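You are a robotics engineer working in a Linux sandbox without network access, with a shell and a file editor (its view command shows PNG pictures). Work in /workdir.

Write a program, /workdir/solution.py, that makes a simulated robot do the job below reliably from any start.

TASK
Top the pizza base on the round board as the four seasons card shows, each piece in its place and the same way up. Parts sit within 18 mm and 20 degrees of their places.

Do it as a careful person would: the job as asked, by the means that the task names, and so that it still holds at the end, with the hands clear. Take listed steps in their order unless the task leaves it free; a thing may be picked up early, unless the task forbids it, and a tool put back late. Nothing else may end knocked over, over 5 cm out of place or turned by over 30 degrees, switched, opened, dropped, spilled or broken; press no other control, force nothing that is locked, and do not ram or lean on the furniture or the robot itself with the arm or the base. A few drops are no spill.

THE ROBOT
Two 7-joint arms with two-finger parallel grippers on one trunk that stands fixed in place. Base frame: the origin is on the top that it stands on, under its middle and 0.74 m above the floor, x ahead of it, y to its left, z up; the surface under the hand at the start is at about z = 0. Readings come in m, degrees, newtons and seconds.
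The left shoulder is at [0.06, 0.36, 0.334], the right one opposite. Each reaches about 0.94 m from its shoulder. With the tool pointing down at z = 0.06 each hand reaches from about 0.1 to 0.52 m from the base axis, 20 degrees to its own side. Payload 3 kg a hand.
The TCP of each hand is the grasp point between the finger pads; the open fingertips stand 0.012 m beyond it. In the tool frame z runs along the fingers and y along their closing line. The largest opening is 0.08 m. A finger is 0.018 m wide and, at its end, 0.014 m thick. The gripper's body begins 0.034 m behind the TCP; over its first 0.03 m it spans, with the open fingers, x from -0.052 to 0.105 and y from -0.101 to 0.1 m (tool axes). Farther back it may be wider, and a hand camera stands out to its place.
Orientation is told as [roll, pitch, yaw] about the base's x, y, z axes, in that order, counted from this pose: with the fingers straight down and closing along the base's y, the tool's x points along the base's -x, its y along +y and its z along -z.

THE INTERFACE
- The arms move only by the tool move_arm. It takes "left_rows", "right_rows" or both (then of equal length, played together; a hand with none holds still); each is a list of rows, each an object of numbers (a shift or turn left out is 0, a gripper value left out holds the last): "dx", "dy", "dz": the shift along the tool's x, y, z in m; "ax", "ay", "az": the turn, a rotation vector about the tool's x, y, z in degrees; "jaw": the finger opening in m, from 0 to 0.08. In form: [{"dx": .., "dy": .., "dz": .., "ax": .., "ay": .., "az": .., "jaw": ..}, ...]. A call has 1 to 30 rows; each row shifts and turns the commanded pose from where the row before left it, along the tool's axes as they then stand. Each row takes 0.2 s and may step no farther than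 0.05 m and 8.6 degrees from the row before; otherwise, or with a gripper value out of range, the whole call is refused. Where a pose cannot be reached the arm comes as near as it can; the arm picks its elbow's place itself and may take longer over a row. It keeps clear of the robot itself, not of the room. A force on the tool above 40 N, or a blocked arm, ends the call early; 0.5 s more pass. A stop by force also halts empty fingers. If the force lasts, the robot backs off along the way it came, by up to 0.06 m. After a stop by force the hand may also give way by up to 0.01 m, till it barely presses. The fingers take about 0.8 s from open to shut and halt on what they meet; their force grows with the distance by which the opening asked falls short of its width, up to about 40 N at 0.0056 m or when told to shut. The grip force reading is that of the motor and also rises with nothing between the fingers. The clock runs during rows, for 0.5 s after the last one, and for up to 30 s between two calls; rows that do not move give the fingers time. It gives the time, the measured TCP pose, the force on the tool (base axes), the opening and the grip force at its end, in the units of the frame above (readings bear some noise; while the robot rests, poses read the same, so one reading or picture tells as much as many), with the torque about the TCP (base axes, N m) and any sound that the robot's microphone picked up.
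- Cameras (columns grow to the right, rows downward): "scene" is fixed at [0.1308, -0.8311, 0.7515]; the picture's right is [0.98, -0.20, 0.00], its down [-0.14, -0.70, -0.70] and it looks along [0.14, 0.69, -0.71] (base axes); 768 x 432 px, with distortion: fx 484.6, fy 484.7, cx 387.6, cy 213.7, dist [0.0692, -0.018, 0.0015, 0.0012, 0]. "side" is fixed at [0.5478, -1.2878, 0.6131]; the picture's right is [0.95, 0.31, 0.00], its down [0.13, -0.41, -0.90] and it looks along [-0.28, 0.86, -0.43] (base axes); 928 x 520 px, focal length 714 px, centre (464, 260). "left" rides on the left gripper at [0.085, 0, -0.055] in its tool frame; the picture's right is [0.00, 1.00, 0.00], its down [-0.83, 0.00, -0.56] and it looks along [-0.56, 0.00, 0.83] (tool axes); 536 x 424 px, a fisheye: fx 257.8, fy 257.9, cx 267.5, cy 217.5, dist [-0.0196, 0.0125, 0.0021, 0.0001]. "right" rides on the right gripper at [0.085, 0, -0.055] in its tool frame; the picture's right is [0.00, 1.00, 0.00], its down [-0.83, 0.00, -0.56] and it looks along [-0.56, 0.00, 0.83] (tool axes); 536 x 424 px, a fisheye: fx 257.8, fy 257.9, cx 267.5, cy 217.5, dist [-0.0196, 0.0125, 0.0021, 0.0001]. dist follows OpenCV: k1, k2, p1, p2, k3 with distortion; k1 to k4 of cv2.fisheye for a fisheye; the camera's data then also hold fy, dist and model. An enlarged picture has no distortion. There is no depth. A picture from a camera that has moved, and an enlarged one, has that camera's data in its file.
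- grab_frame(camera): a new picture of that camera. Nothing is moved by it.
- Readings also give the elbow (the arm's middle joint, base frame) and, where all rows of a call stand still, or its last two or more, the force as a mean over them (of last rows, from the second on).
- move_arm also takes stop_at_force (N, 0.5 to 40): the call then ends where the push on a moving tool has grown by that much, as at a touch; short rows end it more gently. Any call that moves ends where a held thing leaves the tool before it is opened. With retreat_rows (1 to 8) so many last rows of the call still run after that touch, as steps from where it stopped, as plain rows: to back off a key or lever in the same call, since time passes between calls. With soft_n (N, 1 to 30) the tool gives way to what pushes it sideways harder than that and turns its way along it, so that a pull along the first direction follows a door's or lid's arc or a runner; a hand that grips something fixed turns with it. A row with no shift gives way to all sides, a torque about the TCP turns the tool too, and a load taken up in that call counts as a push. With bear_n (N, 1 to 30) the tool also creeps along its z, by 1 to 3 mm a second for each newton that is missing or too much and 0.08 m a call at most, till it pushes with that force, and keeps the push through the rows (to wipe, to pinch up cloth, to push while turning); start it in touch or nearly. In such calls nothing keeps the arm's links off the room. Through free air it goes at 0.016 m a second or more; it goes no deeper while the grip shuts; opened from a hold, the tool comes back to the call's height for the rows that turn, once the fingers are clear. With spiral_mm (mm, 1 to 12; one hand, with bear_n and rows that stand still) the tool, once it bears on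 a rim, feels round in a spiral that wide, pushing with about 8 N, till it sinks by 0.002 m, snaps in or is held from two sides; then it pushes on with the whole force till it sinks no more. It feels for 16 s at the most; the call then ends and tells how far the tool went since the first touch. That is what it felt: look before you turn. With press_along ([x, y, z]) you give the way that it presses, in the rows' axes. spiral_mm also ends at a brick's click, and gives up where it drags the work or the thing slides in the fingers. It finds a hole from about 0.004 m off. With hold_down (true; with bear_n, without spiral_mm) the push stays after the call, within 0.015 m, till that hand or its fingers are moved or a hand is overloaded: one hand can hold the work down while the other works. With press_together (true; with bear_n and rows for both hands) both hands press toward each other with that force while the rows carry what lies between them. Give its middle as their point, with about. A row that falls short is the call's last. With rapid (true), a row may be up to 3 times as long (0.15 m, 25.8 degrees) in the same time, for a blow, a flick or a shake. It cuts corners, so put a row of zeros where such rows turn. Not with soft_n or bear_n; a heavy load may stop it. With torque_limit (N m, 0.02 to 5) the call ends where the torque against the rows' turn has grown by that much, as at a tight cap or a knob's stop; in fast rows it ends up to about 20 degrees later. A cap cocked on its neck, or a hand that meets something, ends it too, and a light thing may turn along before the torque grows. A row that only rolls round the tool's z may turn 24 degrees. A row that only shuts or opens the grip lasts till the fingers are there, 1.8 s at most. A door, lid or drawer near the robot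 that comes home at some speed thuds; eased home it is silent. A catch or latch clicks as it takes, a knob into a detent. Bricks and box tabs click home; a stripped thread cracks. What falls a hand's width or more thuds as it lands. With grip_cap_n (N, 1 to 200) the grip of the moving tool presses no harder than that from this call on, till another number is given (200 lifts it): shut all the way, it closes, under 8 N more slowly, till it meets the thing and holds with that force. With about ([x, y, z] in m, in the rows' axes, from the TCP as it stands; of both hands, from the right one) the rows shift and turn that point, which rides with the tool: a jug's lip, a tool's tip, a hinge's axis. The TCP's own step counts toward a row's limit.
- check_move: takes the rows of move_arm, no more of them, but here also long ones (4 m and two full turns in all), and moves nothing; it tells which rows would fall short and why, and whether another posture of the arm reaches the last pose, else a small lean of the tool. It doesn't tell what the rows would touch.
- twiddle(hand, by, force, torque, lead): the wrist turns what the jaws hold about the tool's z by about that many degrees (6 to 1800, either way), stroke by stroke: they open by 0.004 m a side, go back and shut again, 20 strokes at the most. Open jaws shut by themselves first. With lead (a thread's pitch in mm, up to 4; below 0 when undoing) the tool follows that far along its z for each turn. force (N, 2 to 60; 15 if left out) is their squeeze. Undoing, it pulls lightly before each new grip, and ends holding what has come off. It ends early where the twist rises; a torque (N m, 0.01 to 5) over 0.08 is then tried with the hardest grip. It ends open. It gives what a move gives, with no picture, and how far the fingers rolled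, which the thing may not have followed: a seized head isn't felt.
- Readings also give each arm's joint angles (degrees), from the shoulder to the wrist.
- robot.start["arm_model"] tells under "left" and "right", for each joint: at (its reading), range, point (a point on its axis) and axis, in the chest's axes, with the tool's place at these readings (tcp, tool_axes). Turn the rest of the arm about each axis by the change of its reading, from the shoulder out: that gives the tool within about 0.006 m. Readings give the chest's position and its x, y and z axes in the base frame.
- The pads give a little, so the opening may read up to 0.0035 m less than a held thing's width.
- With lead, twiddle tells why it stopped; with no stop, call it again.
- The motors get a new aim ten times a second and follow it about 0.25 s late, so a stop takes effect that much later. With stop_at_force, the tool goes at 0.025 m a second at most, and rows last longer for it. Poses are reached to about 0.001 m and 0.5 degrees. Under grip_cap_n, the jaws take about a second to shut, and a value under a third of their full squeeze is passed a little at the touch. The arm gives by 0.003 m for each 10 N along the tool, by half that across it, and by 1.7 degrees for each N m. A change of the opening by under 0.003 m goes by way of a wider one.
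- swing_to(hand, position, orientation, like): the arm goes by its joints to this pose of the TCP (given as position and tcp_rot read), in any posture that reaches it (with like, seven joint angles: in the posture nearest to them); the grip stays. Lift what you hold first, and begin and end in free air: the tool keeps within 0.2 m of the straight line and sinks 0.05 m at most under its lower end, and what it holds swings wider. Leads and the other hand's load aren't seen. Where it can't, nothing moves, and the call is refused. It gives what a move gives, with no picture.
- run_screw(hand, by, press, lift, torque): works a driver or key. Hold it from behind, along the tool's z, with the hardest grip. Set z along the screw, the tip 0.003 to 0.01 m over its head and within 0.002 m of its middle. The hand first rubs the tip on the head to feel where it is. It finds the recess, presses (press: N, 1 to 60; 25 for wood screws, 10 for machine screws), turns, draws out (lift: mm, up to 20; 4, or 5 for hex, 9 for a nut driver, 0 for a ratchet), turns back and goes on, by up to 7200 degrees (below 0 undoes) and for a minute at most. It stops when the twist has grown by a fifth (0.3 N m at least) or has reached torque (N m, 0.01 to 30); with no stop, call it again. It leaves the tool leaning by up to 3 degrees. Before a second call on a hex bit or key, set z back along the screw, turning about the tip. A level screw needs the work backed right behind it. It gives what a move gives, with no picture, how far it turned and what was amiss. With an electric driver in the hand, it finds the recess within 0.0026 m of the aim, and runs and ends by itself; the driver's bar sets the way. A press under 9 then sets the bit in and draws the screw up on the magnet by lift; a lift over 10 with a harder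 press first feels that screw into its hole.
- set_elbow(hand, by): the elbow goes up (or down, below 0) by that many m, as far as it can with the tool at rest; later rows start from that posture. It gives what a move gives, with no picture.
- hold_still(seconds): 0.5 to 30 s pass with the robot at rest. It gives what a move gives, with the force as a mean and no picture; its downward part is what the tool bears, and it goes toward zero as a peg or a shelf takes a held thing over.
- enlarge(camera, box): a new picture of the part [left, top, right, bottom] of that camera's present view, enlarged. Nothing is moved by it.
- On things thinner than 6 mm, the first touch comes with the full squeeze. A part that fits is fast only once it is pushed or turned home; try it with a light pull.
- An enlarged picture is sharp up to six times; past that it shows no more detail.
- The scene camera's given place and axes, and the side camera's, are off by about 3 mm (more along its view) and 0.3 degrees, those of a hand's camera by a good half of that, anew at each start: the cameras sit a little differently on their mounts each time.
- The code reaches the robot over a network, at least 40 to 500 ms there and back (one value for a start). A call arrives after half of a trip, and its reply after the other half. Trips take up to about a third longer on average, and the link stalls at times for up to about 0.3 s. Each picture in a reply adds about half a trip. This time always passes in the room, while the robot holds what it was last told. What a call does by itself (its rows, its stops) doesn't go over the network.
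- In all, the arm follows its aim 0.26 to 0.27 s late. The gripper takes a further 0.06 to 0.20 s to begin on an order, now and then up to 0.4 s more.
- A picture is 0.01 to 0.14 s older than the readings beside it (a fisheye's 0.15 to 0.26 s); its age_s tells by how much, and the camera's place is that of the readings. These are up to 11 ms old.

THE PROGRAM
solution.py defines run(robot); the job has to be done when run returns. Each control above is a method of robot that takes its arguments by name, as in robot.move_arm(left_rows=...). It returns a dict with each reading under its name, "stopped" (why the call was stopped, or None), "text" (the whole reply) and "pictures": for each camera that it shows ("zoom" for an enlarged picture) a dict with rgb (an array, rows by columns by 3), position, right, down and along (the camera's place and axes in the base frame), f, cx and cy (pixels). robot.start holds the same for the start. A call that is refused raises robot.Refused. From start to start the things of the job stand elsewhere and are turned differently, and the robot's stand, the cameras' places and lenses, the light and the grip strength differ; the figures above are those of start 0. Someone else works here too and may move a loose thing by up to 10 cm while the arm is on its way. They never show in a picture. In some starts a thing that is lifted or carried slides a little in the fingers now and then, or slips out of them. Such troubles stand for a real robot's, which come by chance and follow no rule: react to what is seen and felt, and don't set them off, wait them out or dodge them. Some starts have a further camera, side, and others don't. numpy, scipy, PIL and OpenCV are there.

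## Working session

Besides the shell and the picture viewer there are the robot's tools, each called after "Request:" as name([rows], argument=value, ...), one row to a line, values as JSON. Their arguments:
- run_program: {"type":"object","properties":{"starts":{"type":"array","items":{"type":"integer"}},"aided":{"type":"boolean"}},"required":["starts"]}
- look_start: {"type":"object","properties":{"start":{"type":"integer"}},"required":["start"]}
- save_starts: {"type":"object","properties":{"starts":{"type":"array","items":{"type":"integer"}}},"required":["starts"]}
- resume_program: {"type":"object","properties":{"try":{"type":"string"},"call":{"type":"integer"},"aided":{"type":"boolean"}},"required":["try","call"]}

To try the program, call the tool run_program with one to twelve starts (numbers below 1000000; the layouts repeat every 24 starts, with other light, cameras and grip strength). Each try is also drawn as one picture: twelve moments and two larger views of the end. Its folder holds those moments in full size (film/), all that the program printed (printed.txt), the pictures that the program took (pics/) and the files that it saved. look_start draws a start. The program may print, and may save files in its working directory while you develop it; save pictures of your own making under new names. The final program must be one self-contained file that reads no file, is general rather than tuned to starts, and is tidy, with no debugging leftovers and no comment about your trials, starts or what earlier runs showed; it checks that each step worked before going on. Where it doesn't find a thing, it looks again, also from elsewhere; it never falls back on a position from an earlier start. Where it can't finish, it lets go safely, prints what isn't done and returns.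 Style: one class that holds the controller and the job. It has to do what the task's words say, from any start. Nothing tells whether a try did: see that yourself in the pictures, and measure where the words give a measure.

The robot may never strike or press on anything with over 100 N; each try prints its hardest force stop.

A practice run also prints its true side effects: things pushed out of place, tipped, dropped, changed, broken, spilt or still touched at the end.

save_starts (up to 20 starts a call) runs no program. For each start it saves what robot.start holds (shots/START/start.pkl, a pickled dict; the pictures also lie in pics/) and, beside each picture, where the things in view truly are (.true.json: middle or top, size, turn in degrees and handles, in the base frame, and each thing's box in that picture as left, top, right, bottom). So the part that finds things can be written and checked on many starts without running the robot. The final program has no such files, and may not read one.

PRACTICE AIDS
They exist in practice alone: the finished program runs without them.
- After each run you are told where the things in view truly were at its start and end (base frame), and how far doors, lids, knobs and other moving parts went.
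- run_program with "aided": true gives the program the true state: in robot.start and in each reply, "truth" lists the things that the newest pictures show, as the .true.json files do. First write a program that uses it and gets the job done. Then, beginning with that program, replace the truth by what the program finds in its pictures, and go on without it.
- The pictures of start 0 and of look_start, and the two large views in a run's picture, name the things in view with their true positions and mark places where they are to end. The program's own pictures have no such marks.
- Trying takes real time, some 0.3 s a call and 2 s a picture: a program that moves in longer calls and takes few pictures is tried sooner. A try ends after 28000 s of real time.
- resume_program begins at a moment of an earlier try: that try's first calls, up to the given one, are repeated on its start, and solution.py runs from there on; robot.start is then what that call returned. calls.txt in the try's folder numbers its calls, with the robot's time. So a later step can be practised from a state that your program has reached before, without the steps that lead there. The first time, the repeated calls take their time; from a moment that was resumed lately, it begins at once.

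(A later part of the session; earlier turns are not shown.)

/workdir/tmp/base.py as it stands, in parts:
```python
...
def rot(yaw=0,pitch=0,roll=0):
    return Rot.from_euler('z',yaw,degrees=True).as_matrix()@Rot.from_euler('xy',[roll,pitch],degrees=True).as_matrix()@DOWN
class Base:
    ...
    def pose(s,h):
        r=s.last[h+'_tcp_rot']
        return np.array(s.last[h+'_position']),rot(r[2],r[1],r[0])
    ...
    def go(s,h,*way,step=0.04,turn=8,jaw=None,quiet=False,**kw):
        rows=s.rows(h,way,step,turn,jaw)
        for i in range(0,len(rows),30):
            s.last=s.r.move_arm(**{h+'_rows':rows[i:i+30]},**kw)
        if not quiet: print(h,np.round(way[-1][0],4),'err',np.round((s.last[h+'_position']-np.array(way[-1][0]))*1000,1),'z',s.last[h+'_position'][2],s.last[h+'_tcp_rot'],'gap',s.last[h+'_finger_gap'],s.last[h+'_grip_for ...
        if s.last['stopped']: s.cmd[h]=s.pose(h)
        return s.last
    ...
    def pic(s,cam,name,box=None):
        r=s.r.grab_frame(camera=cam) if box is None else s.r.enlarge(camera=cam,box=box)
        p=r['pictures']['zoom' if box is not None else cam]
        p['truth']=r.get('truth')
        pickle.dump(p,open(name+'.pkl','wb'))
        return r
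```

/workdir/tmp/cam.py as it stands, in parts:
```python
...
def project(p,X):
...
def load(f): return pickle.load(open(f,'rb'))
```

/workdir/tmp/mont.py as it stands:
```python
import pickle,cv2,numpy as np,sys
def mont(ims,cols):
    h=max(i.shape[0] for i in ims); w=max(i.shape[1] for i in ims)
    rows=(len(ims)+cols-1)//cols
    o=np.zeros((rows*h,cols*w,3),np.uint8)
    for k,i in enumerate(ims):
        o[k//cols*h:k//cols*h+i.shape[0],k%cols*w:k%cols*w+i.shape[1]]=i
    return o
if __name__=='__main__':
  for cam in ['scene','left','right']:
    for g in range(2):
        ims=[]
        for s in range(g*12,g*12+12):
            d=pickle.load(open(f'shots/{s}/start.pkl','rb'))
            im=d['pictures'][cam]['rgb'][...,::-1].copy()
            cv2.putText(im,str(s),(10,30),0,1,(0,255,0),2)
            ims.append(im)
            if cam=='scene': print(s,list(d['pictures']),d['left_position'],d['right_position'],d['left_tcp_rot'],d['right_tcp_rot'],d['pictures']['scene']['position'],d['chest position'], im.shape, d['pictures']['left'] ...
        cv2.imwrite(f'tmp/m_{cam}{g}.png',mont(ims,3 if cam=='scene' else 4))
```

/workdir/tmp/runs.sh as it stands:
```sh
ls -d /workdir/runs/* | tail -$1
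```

View /workdir/tmp/a.png

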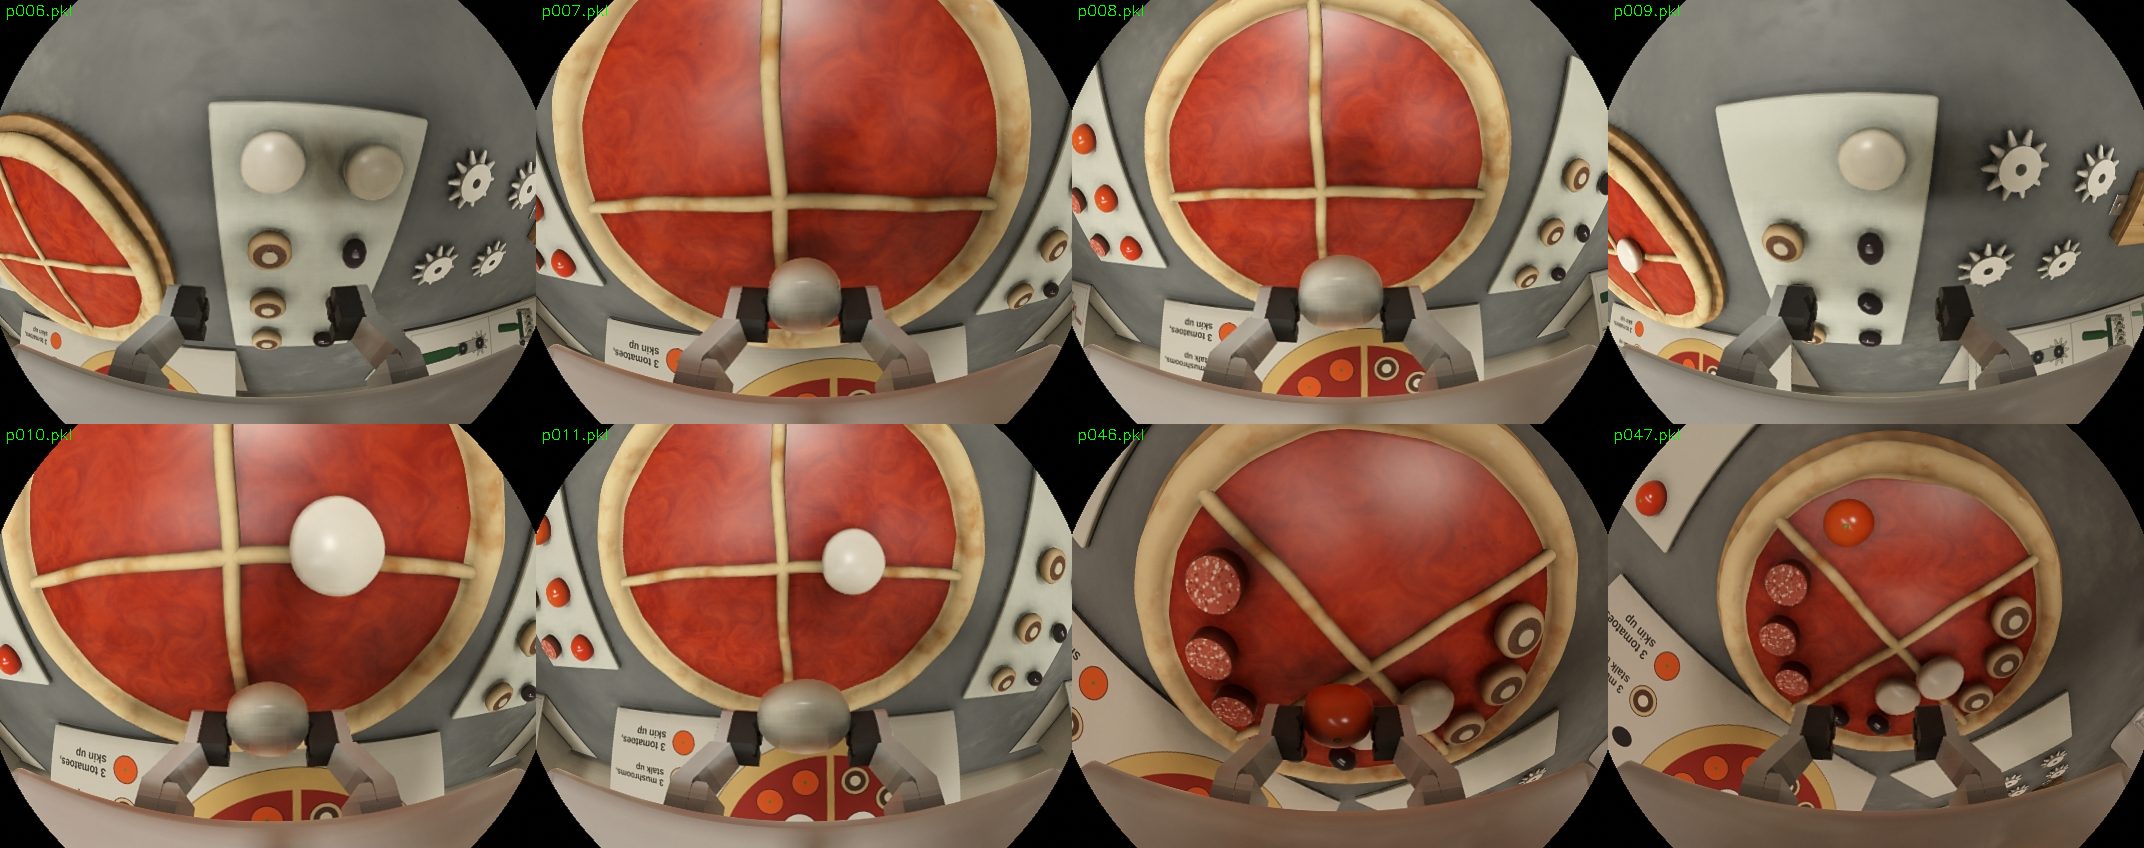

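```bash
cd /workdir; cat tmp/base.py > solution.py; cat >> solution.py <<'E'
def run(robot):
    b=Base(robot)
    b.go('left',([0.35,0.2,0.27],rot()),quiet=True)
    b.go('right',([0.34,-0.44,0.12],rot()),quiet=True)
    def chk(xy,z,yaw,pitch):
        keep=b.cmd['right']
        rows=b.rows('right',[([*xy,0.08],rot(yaw,pitch)),([*xy,z],rot(yaw,pitch))],step=1,turn=90)
        b.cmd['right']=keep
        r=robot.check_move(right_rows=rows)
        return r
    r=chk((0.228,-0.413),0.024,0,0); print(r)
    for xy in ((0.294,-0.412),(0.31,-0.39),(0.228,-0.413),(0.226,-0.477),(0.25,-0.393)):
        az=np.degrees(np.arctan2(xy[1]+0.36,xy[0]-0.06))
        for pitch in (0,10,20,30):
            r=chk(xy,0.024,az,pitch); print(xy,pitch,r['text'][:230].replace('\n',' / '))
E
```

```text
(no output)
```

Request:
run_program(starts=[0])

```text
start 0: the program ran to its end; ended at 11 s after 23 calls; force stops 0; side effects: none; picture: runs/010_start0/film.png
truly, at the start (base frame, m): mozzarella slice middle [0.226, -0.477, 0.015], turned -89.0 degrees; sausage slice middle [0.292, -0.476, 0.014], turned -52.0 degrees; sausage slice middle [0.358, -0.475, 0.014], turned -15.0 degrees; sausage slice middle [0.424, -0.473, 0.014], turned 22.0 degrees; mozzarella slice middle [0.273, 0.114, 0.015], turned -31.0 degrees; black olive middle [0.339, 0.113, 0.017], turned 6.0 degrees; black olive middle [0.405, 0.111, 0.017], turned 43.0 degrees; black olive middle [0.471, 0.109, 0.017], turned 80.0 degrees; mozzarella slice middle [0.268, 0.05, 0.015], turned 29.0 degrees; mushroom cap middle [0.334, 0.049, 0.016], turned 66.0 degrees; mushroom cap middle [0.4, 0.047, 0.016], turned 103.0 degrees; mushroom cap middle [0.466, 0.046, 0.016], turned 140.0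 degrees; mozzarella slice middle [0.228, -0.413, 0.015], turned 91.0 degrees; tomato half middle [0.294, -0.412, 0.016], turned 128.0 degrees; tomato half middle [0.36, -0.411, 0.016], turned 165.0 degrees; tomato half middle [0.426, -0.409, 0.016], turned -158.0 degrees
truly, at the end (base frame, m): mozzarella slice middle [0.226, -0.477, 0.015], turned -89.0 degrees; sausage slice middle [0.292, -0.476, 0.014], turned -52.0 degrees; sausage slice middle [0.358, -0.475, 0.014], turned -15.0 degrees; sausage slice middle [0.424, -0.473, 0.014], turned 22.0 degrees; mozzarella slice middle [0.273, 0.114, 0.015], turned -31.0 degrees; black olive middle [0.339, 0.113, 0.017], turned 6.0 degrees; black olive middle [0.405, 0.111, 0.017], turned 43.0 degrees; black olive middle [0.471, 0.109, 0.017], turned 80.0 degrees; mozzarella slice middle [0.268, 0.05, 0.015], turned 29.0 degrees; mushroom cap middle [0.334, 0.049, 0.016], turned 66.0 degrees; mushroom cap middle [0.4, 0.047, 0.016], turned 103.0 degrees; mushroom cap middle [0.466, 0.046, 0.016], turned 140.0 degrees; mozzarella slice middle [0.228, -0.413, 0.015], turned 91.0 degrees; tomato half middle [0.294, -0.412, 0.016], turned 128.0 degrees; tomato half middle [0.36, -0.411, 0.016], turned 165.0 degrees; tomato half middle [0.426, -0.409, 0.016], turned -158.0 degrees
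nd 4.0 degrees; another posture of the arm reaches the last pose)
(0.31, -0.39) 10 right hand would fall short: row 2 (row 2: the arm would meet the robot's body; short by 0.035 m and 0.0 degrees; another posture of the arm reaches the last pose)
(0.31, -0.39) 20 every row is in reach
(0.31, -0.39) 30 every row is in reach
(0.228, -0.413) 0 right hand would fall short: row 1, 2 (row 1: the arm would meet the robot's body; short by 0.108 m and 16.0 degrees; no clear posture reaches the last pose from here; it does with the tool turned by [-14.0, 27.0, 0.0] degrees abo
(0.228, -0.413) 10 right hand would fall short: row 1, 2 (row 1: the arm would meet the robot's body; short by 0.102 m and 16.0 degrees; no clear posture reaches the last pose from here; it does with the tool turned by [5.0, 14.0, 0.0] degrees about
(0.228, -0.413) 20 right hand would fall short: row 1, 2 (row 1: the arm would meet the robot's body; short by 0.088 m and 19.0 degrees; no clear posture reaches the last pose from here; it does with the tool turned by [-6.0, 13.0, 4.0] degrees abou
(0.228, -0.413) 30 every row is in reach
(0.226, -0.477) 0 right hand would fall short: row 1, 2 (row 1: the arm would meet the robot's body; short by 0.11 m and 30.0 degrees; no clear posture reaches the last pose from here; it does with the tool turned by [-3.0, 15.0, 0.0] degrees about
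(0.226, -0.477) 10 right hand would fall short: row 1, 2 (row 1: the arm would meet the robot's body; short by 0.1 m and 29.0 degrees; another posture of the arm reaches the last pose)
(0.226, -0.477) 20 right hand would fall short: row 1, 2 (row 1: the arm would meet the robot's body; short by 0.066 m and 21.0 degrees; another posture of the arm reaches the last pose)
(0.226, -0.477) 30 every row is in reach
(0.25, -0.393) 0 right hand would fall short: row 1, 2 (row 1: the arm would meet the robot's body; short by 0.094 m and 9.0 degrees; no clear posture reaches the last pose from here; it does with the tool turned by [3.0, 15.0, 0.0] degrees about 
(0.25, -0.393) 10 right hand would fall short: row 1, 2 (row 1: the arm would meet the robot's body; short by 0.088 m and 11.0 degrees; no clear posture reaches the last pose from here; it does with the tool turned by [-8.0, 12.0, 2.0] degrees abou
(0.25, -0.393) 20 right hand would fall short: row 1, 2 (row 1: the arm would meet the robot's body; short by 0.061 m and 12.0 degrees; another posture of the arm reaches the last pose)
(0.25, -0.393) 30 every row is in reach
```

```bash
cd /workdir; cat tmp/base.py > solution.py; cat >> solution.py <<'E'
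import sys
sys.path.insert(0,'.')
def run(robot):
    b=Base(robot)
    b.go('left',([0.35,0.2,0.27],rot()),quiet=True)
    b.go('right',([0.40,-0.44,0.10],rot(18)),quiet=True,jaw=0.04)
    r=b.pic('side','prof',[450,210,680,380]); pickle.dump(b.pose('right'),open('pose1.pkl','wb'))
    b.go('right',([0.36,-0.40,0.10],rot(108)),quiet=True)
    r=b.pic('side','prof2',[410,210,640,380]); pickle.dump(b.pose('right'),open('pose2.pkl','wb'))
    b.go('right',([0.38,-0.44,0.09],rot()),quiet=True)
    def chk(xy,z,yaw,pitch):
        keep=b.cmd['right']
        rows=b.rows('right',[([0.38,-0.44,0.08],rot(yaw,pitch)),([*xy,0.08],rot(yaw,pitch)),([*xy,z],rot(yaw,pitch))],step=1,turn=90)
        b.cmd['right']=keep
        return 'every row' in robot.check_move(right_rows=rows)['text']
    out=open('reach.txt','w')
    az=-20
    for off in (0,30,60,90,150):
        for pitch in (0,10,15,20,25,30,35):
            if off>=60 and pitch>10: continue
            lo,hi=0.14,0.34
            for _ in range(5):
                m=(lo+hi)/2
                if chk((0.06+m*np.cos(np.radians(az)),-0.36+m*np.sin(np.radians(az))),0.024,az+off,pitch): hi=m
                else: lo=m
            print('off',off,'pitch',pitch,'rmin %.3f'%hi,file=out)
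    out.close()
E
```

```text
(no output)
```

Request:
run_program(starts=[0], aided=true)

```text
start 0: the program ran to its end; ended at 38 s after 106 calls; force stops 0; side effects: none; picture: runs/011_start0/film.png
truly, at the start (base frame, m): mozzarella slice middle [0.226, -0.477, 0.015], turned -89.0 degrees; sausage slice middle [0.292, -0.476, 0.014], turned -52.0 degrees; sausage slice middle [0.358, -0.475, 0.014], turned -15.0 degrees; sausage slice middle [0.424, -0.473, 0.014], turned 22.0 degrees; mozzarella slice middle [0.273, 0.114, 0.015], turned -31.0 degrees; black olive middle [0.339, 0.113, 0.017], turned 6.0 degrees; black olive middle [0.405, 0.111, 0.017], turned 43.0 degrees; black olive middle [0.471, 0.109, 0.017], turned 80.0 degrees; mozzarella slice middle [0.268, 0.05, 0.015], turned 29.0 degrees; mushroom cap middle [0.334, 0.049, 0.016], turned 66.0 degrees; mushroom cap middle [0.4, 0.047, 0.016], turned 103.0 degrees; mushroom cap middle [0.466, 0.046, 0.016], turned 140.0 degrees; mozzarella slice middle [0.228, -0.413, 0.015], turned 91.0 degrees; tomato half middle [0.294, -0.412, 0.016], turned 128.0 degrees; tomato half middle [0.36, -0.411, 0.016], turned 165.0 degrees; tomato half middle [0.426, -0.409, 0.016], turned -158.0 degrees
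truly, at the end (base frame, m): mozzarella slice middle [0.226, -0.477, 0.015], turned -89.0 degrees; sausage slice middle [0.292, -0.476, 0.014], turned -52.0 degrees; sausage slice middle [0.358, -0.475, 0.014], turned -15.0 degrees; sausage slice middle [0.424, -0.473, 0.014], turned 22.0 degrees; mozzarella slice middle [0.273, 0.114, 0.015], turned -31.0 degrees; black olive middle [0.339, 0.113, 0.017], turned 6.0 degrees; black olive middle [0.405, 0.111, 0.017], turned 43.0 degrees; black olive middle [0.471, 0.109, 0.017], turned 80.0 degrees; mozzarella slice middle [0.268, 0.05, 0.015], turned 29.0 degrees; mushroom cap middle [0.334, 0.049, 0.016], turned 66.0 degrees; mushroom cap middle [0.4, 0.047, 0.016], turned 103.0 degrees; mushroom cap middle [0.466, 0.046, 0.016], turned 140.0 degrees; mozzarella slice middle [0.228, -0.413, 0.015], turned 91.0 degrees; tomato half middle [0.294, -0.412, 0.016], turned 128.0 degrees; tomato half middle [0.36, -0.411, 0.016], turned 165.0 degrees; tomato half middle [0.426, -0.409, 0.016], turned -158.0 degrees
```

```bash
cd /workdir; d=$(sh tmp/runs.sh 1); cat $d/reach.txt | paste - - - -; python3 - $d <<'E'
import sys; sys.path.insert(0,'tmp')
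from cam import *
from mont import mont
d=sys.argv[1]; ims=[]
for n,k,ax in (('prof','pose1',0),('prof2','pose2',1)):
    p=load(f'{d}/{n}.pkl'); t,R=load(f'{d}/{k}.pkl'); im=p['rgb'][...,::-1].copy()
    for a in np.arange(-0.12,0.121,0.01):
        for z in np.arange(-0.10,0.021,0.01):
            l=np.zeros(3); l[ax]=a; l[2]=z
            u,v=project(p,t+R@l); big=abs(round(a*100))%5==0 and abs(round(z*100))%5==0
            cv2.circle(im,(int(round(u)),int(round(v))),3 if big else 1,(0,255,0) if abs(a)+abs(z)>1e-6 else (255,0,255),-1)
    ims.append(im)
cv2.imwrite('tmp/a.png',mont(ims,2))
E
```

```text
off 0 pitch 0 rmin 0.246	off 0 pitch 10 rmin 0.221	off 0 pitch 15 rmin 0.203	off 0 pitch 20 rmin 0.184
off 0 pitch 25 rmin 0.171	off 0 pitch 30 rmin 0.165	off 0 pitch 35 rmin 0.153	off 30 pitch 0 rmin 0.253
off 30 pitch 10 rmin 0.228	off 30 pitch 15 rmin 0.209	off 30 pitch 20 rmin 0.190	off 30 pitch 25 rmin 0.177
off 30 pitch 30 rmin 0.159	off 30 pitch 35 rmin 0.153	off 60 pitch 0 rmin 0.253	off 60 pitch 10 rmin 0.240
off 90 pitch 0 rmin 0.296	off 90 pitch 10 rmin 0.246	off 150 pitch 0 rmin 0.296	off 150 pitch 10 rmin 0.246
```

View /workdir/tmp/a.png

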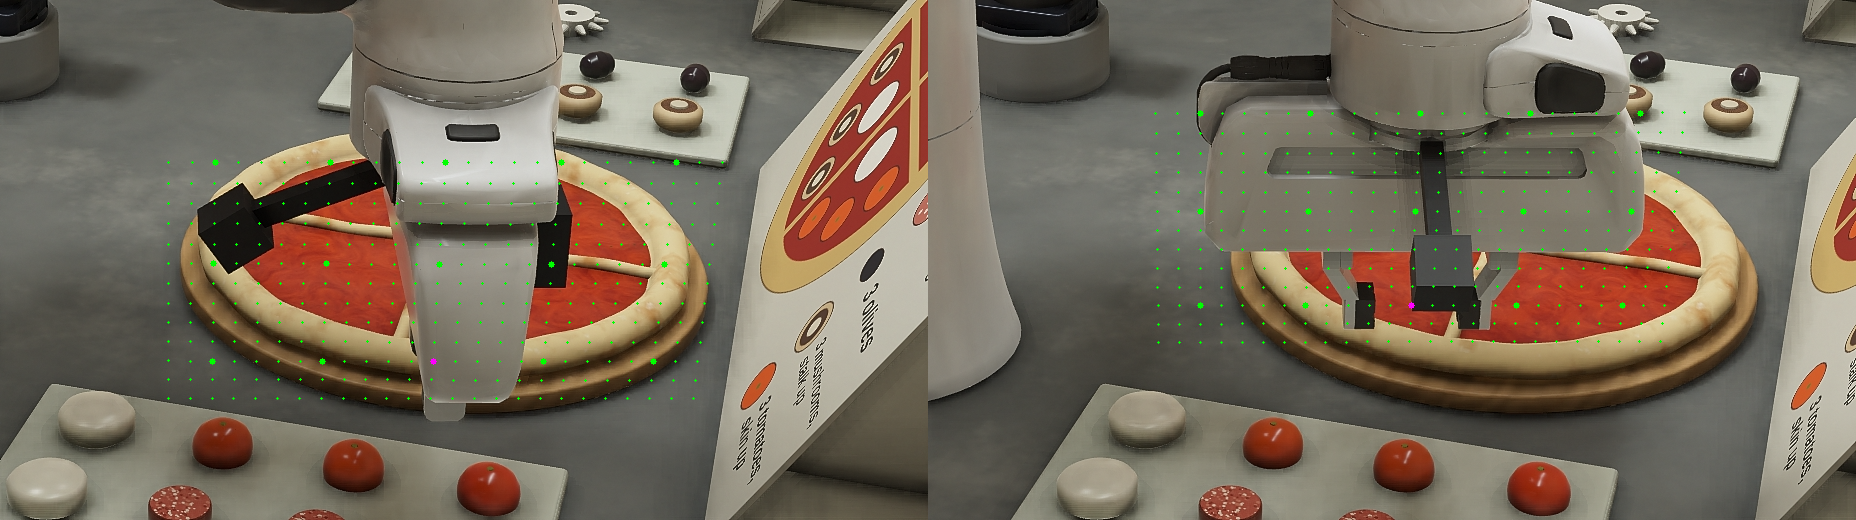

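```bash
cd /workdir; cat tmp/base.py > solution.py; cat >> solution.py <<'E'
def run(robot):
    b=Base(robot)
    out=open('reach.txt','w')
    b.go('left',([0.35,0.2,0.27],rot()),quiet=True)
    def P(r,az): return (0.06+r*np.cos(np.radians(az)),-0.36+r*np.sin(np.radians(az)))
    def chk(az,r,z,yaw,pitch):
        keep=b.cmd['right']
        rows=b.rows('right',[([*P(0.36,az),z],rot(yaw,pitch)),([*P(r,az),z],rot(yaw,pitch))],step=1,turn=90)
        b.cmd['right']=keep
        return 'every row' in robot.check_move(right_rows=rows)['text']
    def rmin(az,z,off,pitch):
        lo,hi=0.14,0.34
        for _ in range(5):
            m=(lo+hi)/2
            if chk(az,m,z,az+off,pitch): hi=m
            else: lo=m
        return round(hi*1000)
    def here(az):
        b.go('right',([*P(0.36,az),0.09],rot(az)),quiet=True)
        print('az',az,b.last['right_joint angles'],b.last['right_elbow'],file=out)
    for az in (-30,-10,30):
        here(az)
        for z in (0.024,0.075,0.11) if az==-10 else (0.075,):
            print(' z',z,'pitch 0,10,20,30,37',[rmin(az,z,0,p) for p in (0,10,20,30,37)],file=out)
    for p in (0,15):
        print('pitch',p,'off -120..120',[rmin(30,0.075,o,p) for o in (-120,-90,-60,-30,30,60,90,120)],file=out)
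    b.go('right',([0.36,-0.40,0.10],rot(108)),quiet=True)
    here(-10)
    print(' z',0.075,'pitch 0,10,20,30',[rmin(-10,0.075,0,p) for p in (0,10,20,30)],file=out)
    out.close()
E
```

```text
(no output)
```

Request:
run_program(starts=[0], aided=true)

```text
start 0: the program ran to its end; ended at 73 s after 231 calls; force stops 0; side effects: none; picture: runs/012_start0/film.png
truly, at the start (base frame, m): mozzarella slice middle [0.226, -0.477, 0.015], turned -89.0 degrees; sausage slice middle [0.292, -0.476, 0.014], turned -52.0 degrees; sausage slice middle [0.358, -0.475, 0.014], turned -15.0 degrees; sausage slice middle [0.424, -0.473, 0.014], turned 22.0 degrees; mozzarella slice middle [0.273, 0.114, 0.015], turned -31.0 degrees; black olive middle [0.339, 0.113, 0.017], turned 6.0 degrees; black olive middle [0.405, 0.111, 0.017], turned 43.0 degrees; black olive middle [0.471, 0.109, 0.017], turned 80.0 degrees; mozzarella slice middle [0.268, 0.05, 0.015], turned 29.0 degrees; mushroom cap middle [0.334, 0.049, 0.016], turned 66.0 degrees; mushroom cap middle [0.4, 0.047, 0.016], turned 103.0 degrees; mushroom cap middle [0.466, 0.046, 0.016], turned 140.0 degrees; mozzarella slice middle [0.228, -0.413, 0.015], turned 91.0 degrees; tomato half middle [0.294, -0.412, 0.016], turned 128.0 degrees; tomato half middle [0.36, -0.411, 0.016], turned 165.0 degrees; tomato half middle [0.426, -0.409, 0.016], turned -158.0 degrees
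truly, at the end (base frame, m): mozzarella slice middle [0.226, -0.477, 0.015], turned -89.0 degrees; sausage slice middle [0.292, -0.476, 0.014], turned -52.0 degrees; sausage slice middle [0.358, -0.475, 0.014], turned -15.0 degrees; sausage slice middle [0.424, -0.473, 0.014], turned 22.0 degrees; mozzarella slice middle [0.273, 0.114, 0.015], turned -31.0 degrees; black olive middle [0.339, 0.113, 0.017], turned 6.0 degrees; black olive middle [0.405, 0.111, 0.017], turned 43.0 degrees; black olive middle [0.471, 0.109, 0.017], turned 80.0 degrees; mozzarella slice middle [0.268, 0.05, 0.015], turned 29.0 degrees; mushroom cap middle [0.334, 0.049, 0.016], turned 66.0 degrees; mushroom cap middle [0.4, 0.047, 0.016], turned 103.0 degrees; mushroom cap middle [0.466, 0.046, 0.016], turned 140.0 degrees; mozzarella slice middle [0.228, -0.413, 0.015], turned 91.0 degrees; tomato half middle [0.294, -0.412, 0.016], turned 128.0 degrees; tomato half middle [0.36, -0.411, 0.016], turned 165.0 degrees; tomato half middle [0.426, -0.409, 0.016], turned -158.0 degrees
```

```bash
cd /workdir; d=$(sh tmp/runs.sh 1); cat $d/reach.txt
```

```text
az -30 [-24.1, 2.5, -5.3, 162.7, 1.7, 14.6, -0.7] [0.145, -0.4073, 0.644]
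 z 0.075 pitch 0,10,20,30,37 [246, 221, 184, 146, 146]
az -10 [-14.1, 2.4, 3.6, 162.8, -2.1, 14.7, 1.4] [0.1525, -0.38, 0.6455]
 z 0.024 pitch 0,10,20,30,37 [209, 196, 178, 165, 146]
 z 0.075 pitch 0,10,20,30,37 [246, 221, 184, 146, 146]
 z 0.11 pitch 0,10,20,30,37 [259, 228, 190, 153, 146]
az 30 [6.3, 2.0, 23.0, 163.3, -2.8, 15.0, 2.0] [0.1438, -0.3178, 0.6476]
 z 0.075 pitch 0,10,20,30,37 [246, 221, 184, 146, 146]
pitch 0 off -120..120 [252, 246, 246, 246, 246, 246, 246, 252]
pitch 15 off -120..120 [252, 240, 221, 209, 209, 228, 259, 252]
az -10 [-9.9, 2.2, -0.2, 162.8, 0.1, 15.2, 0.2] [0.1541, -0.3778, 0.6468]
 z 0.075 pitch 0,10,20,30 [246, 221, 184, 146]
```

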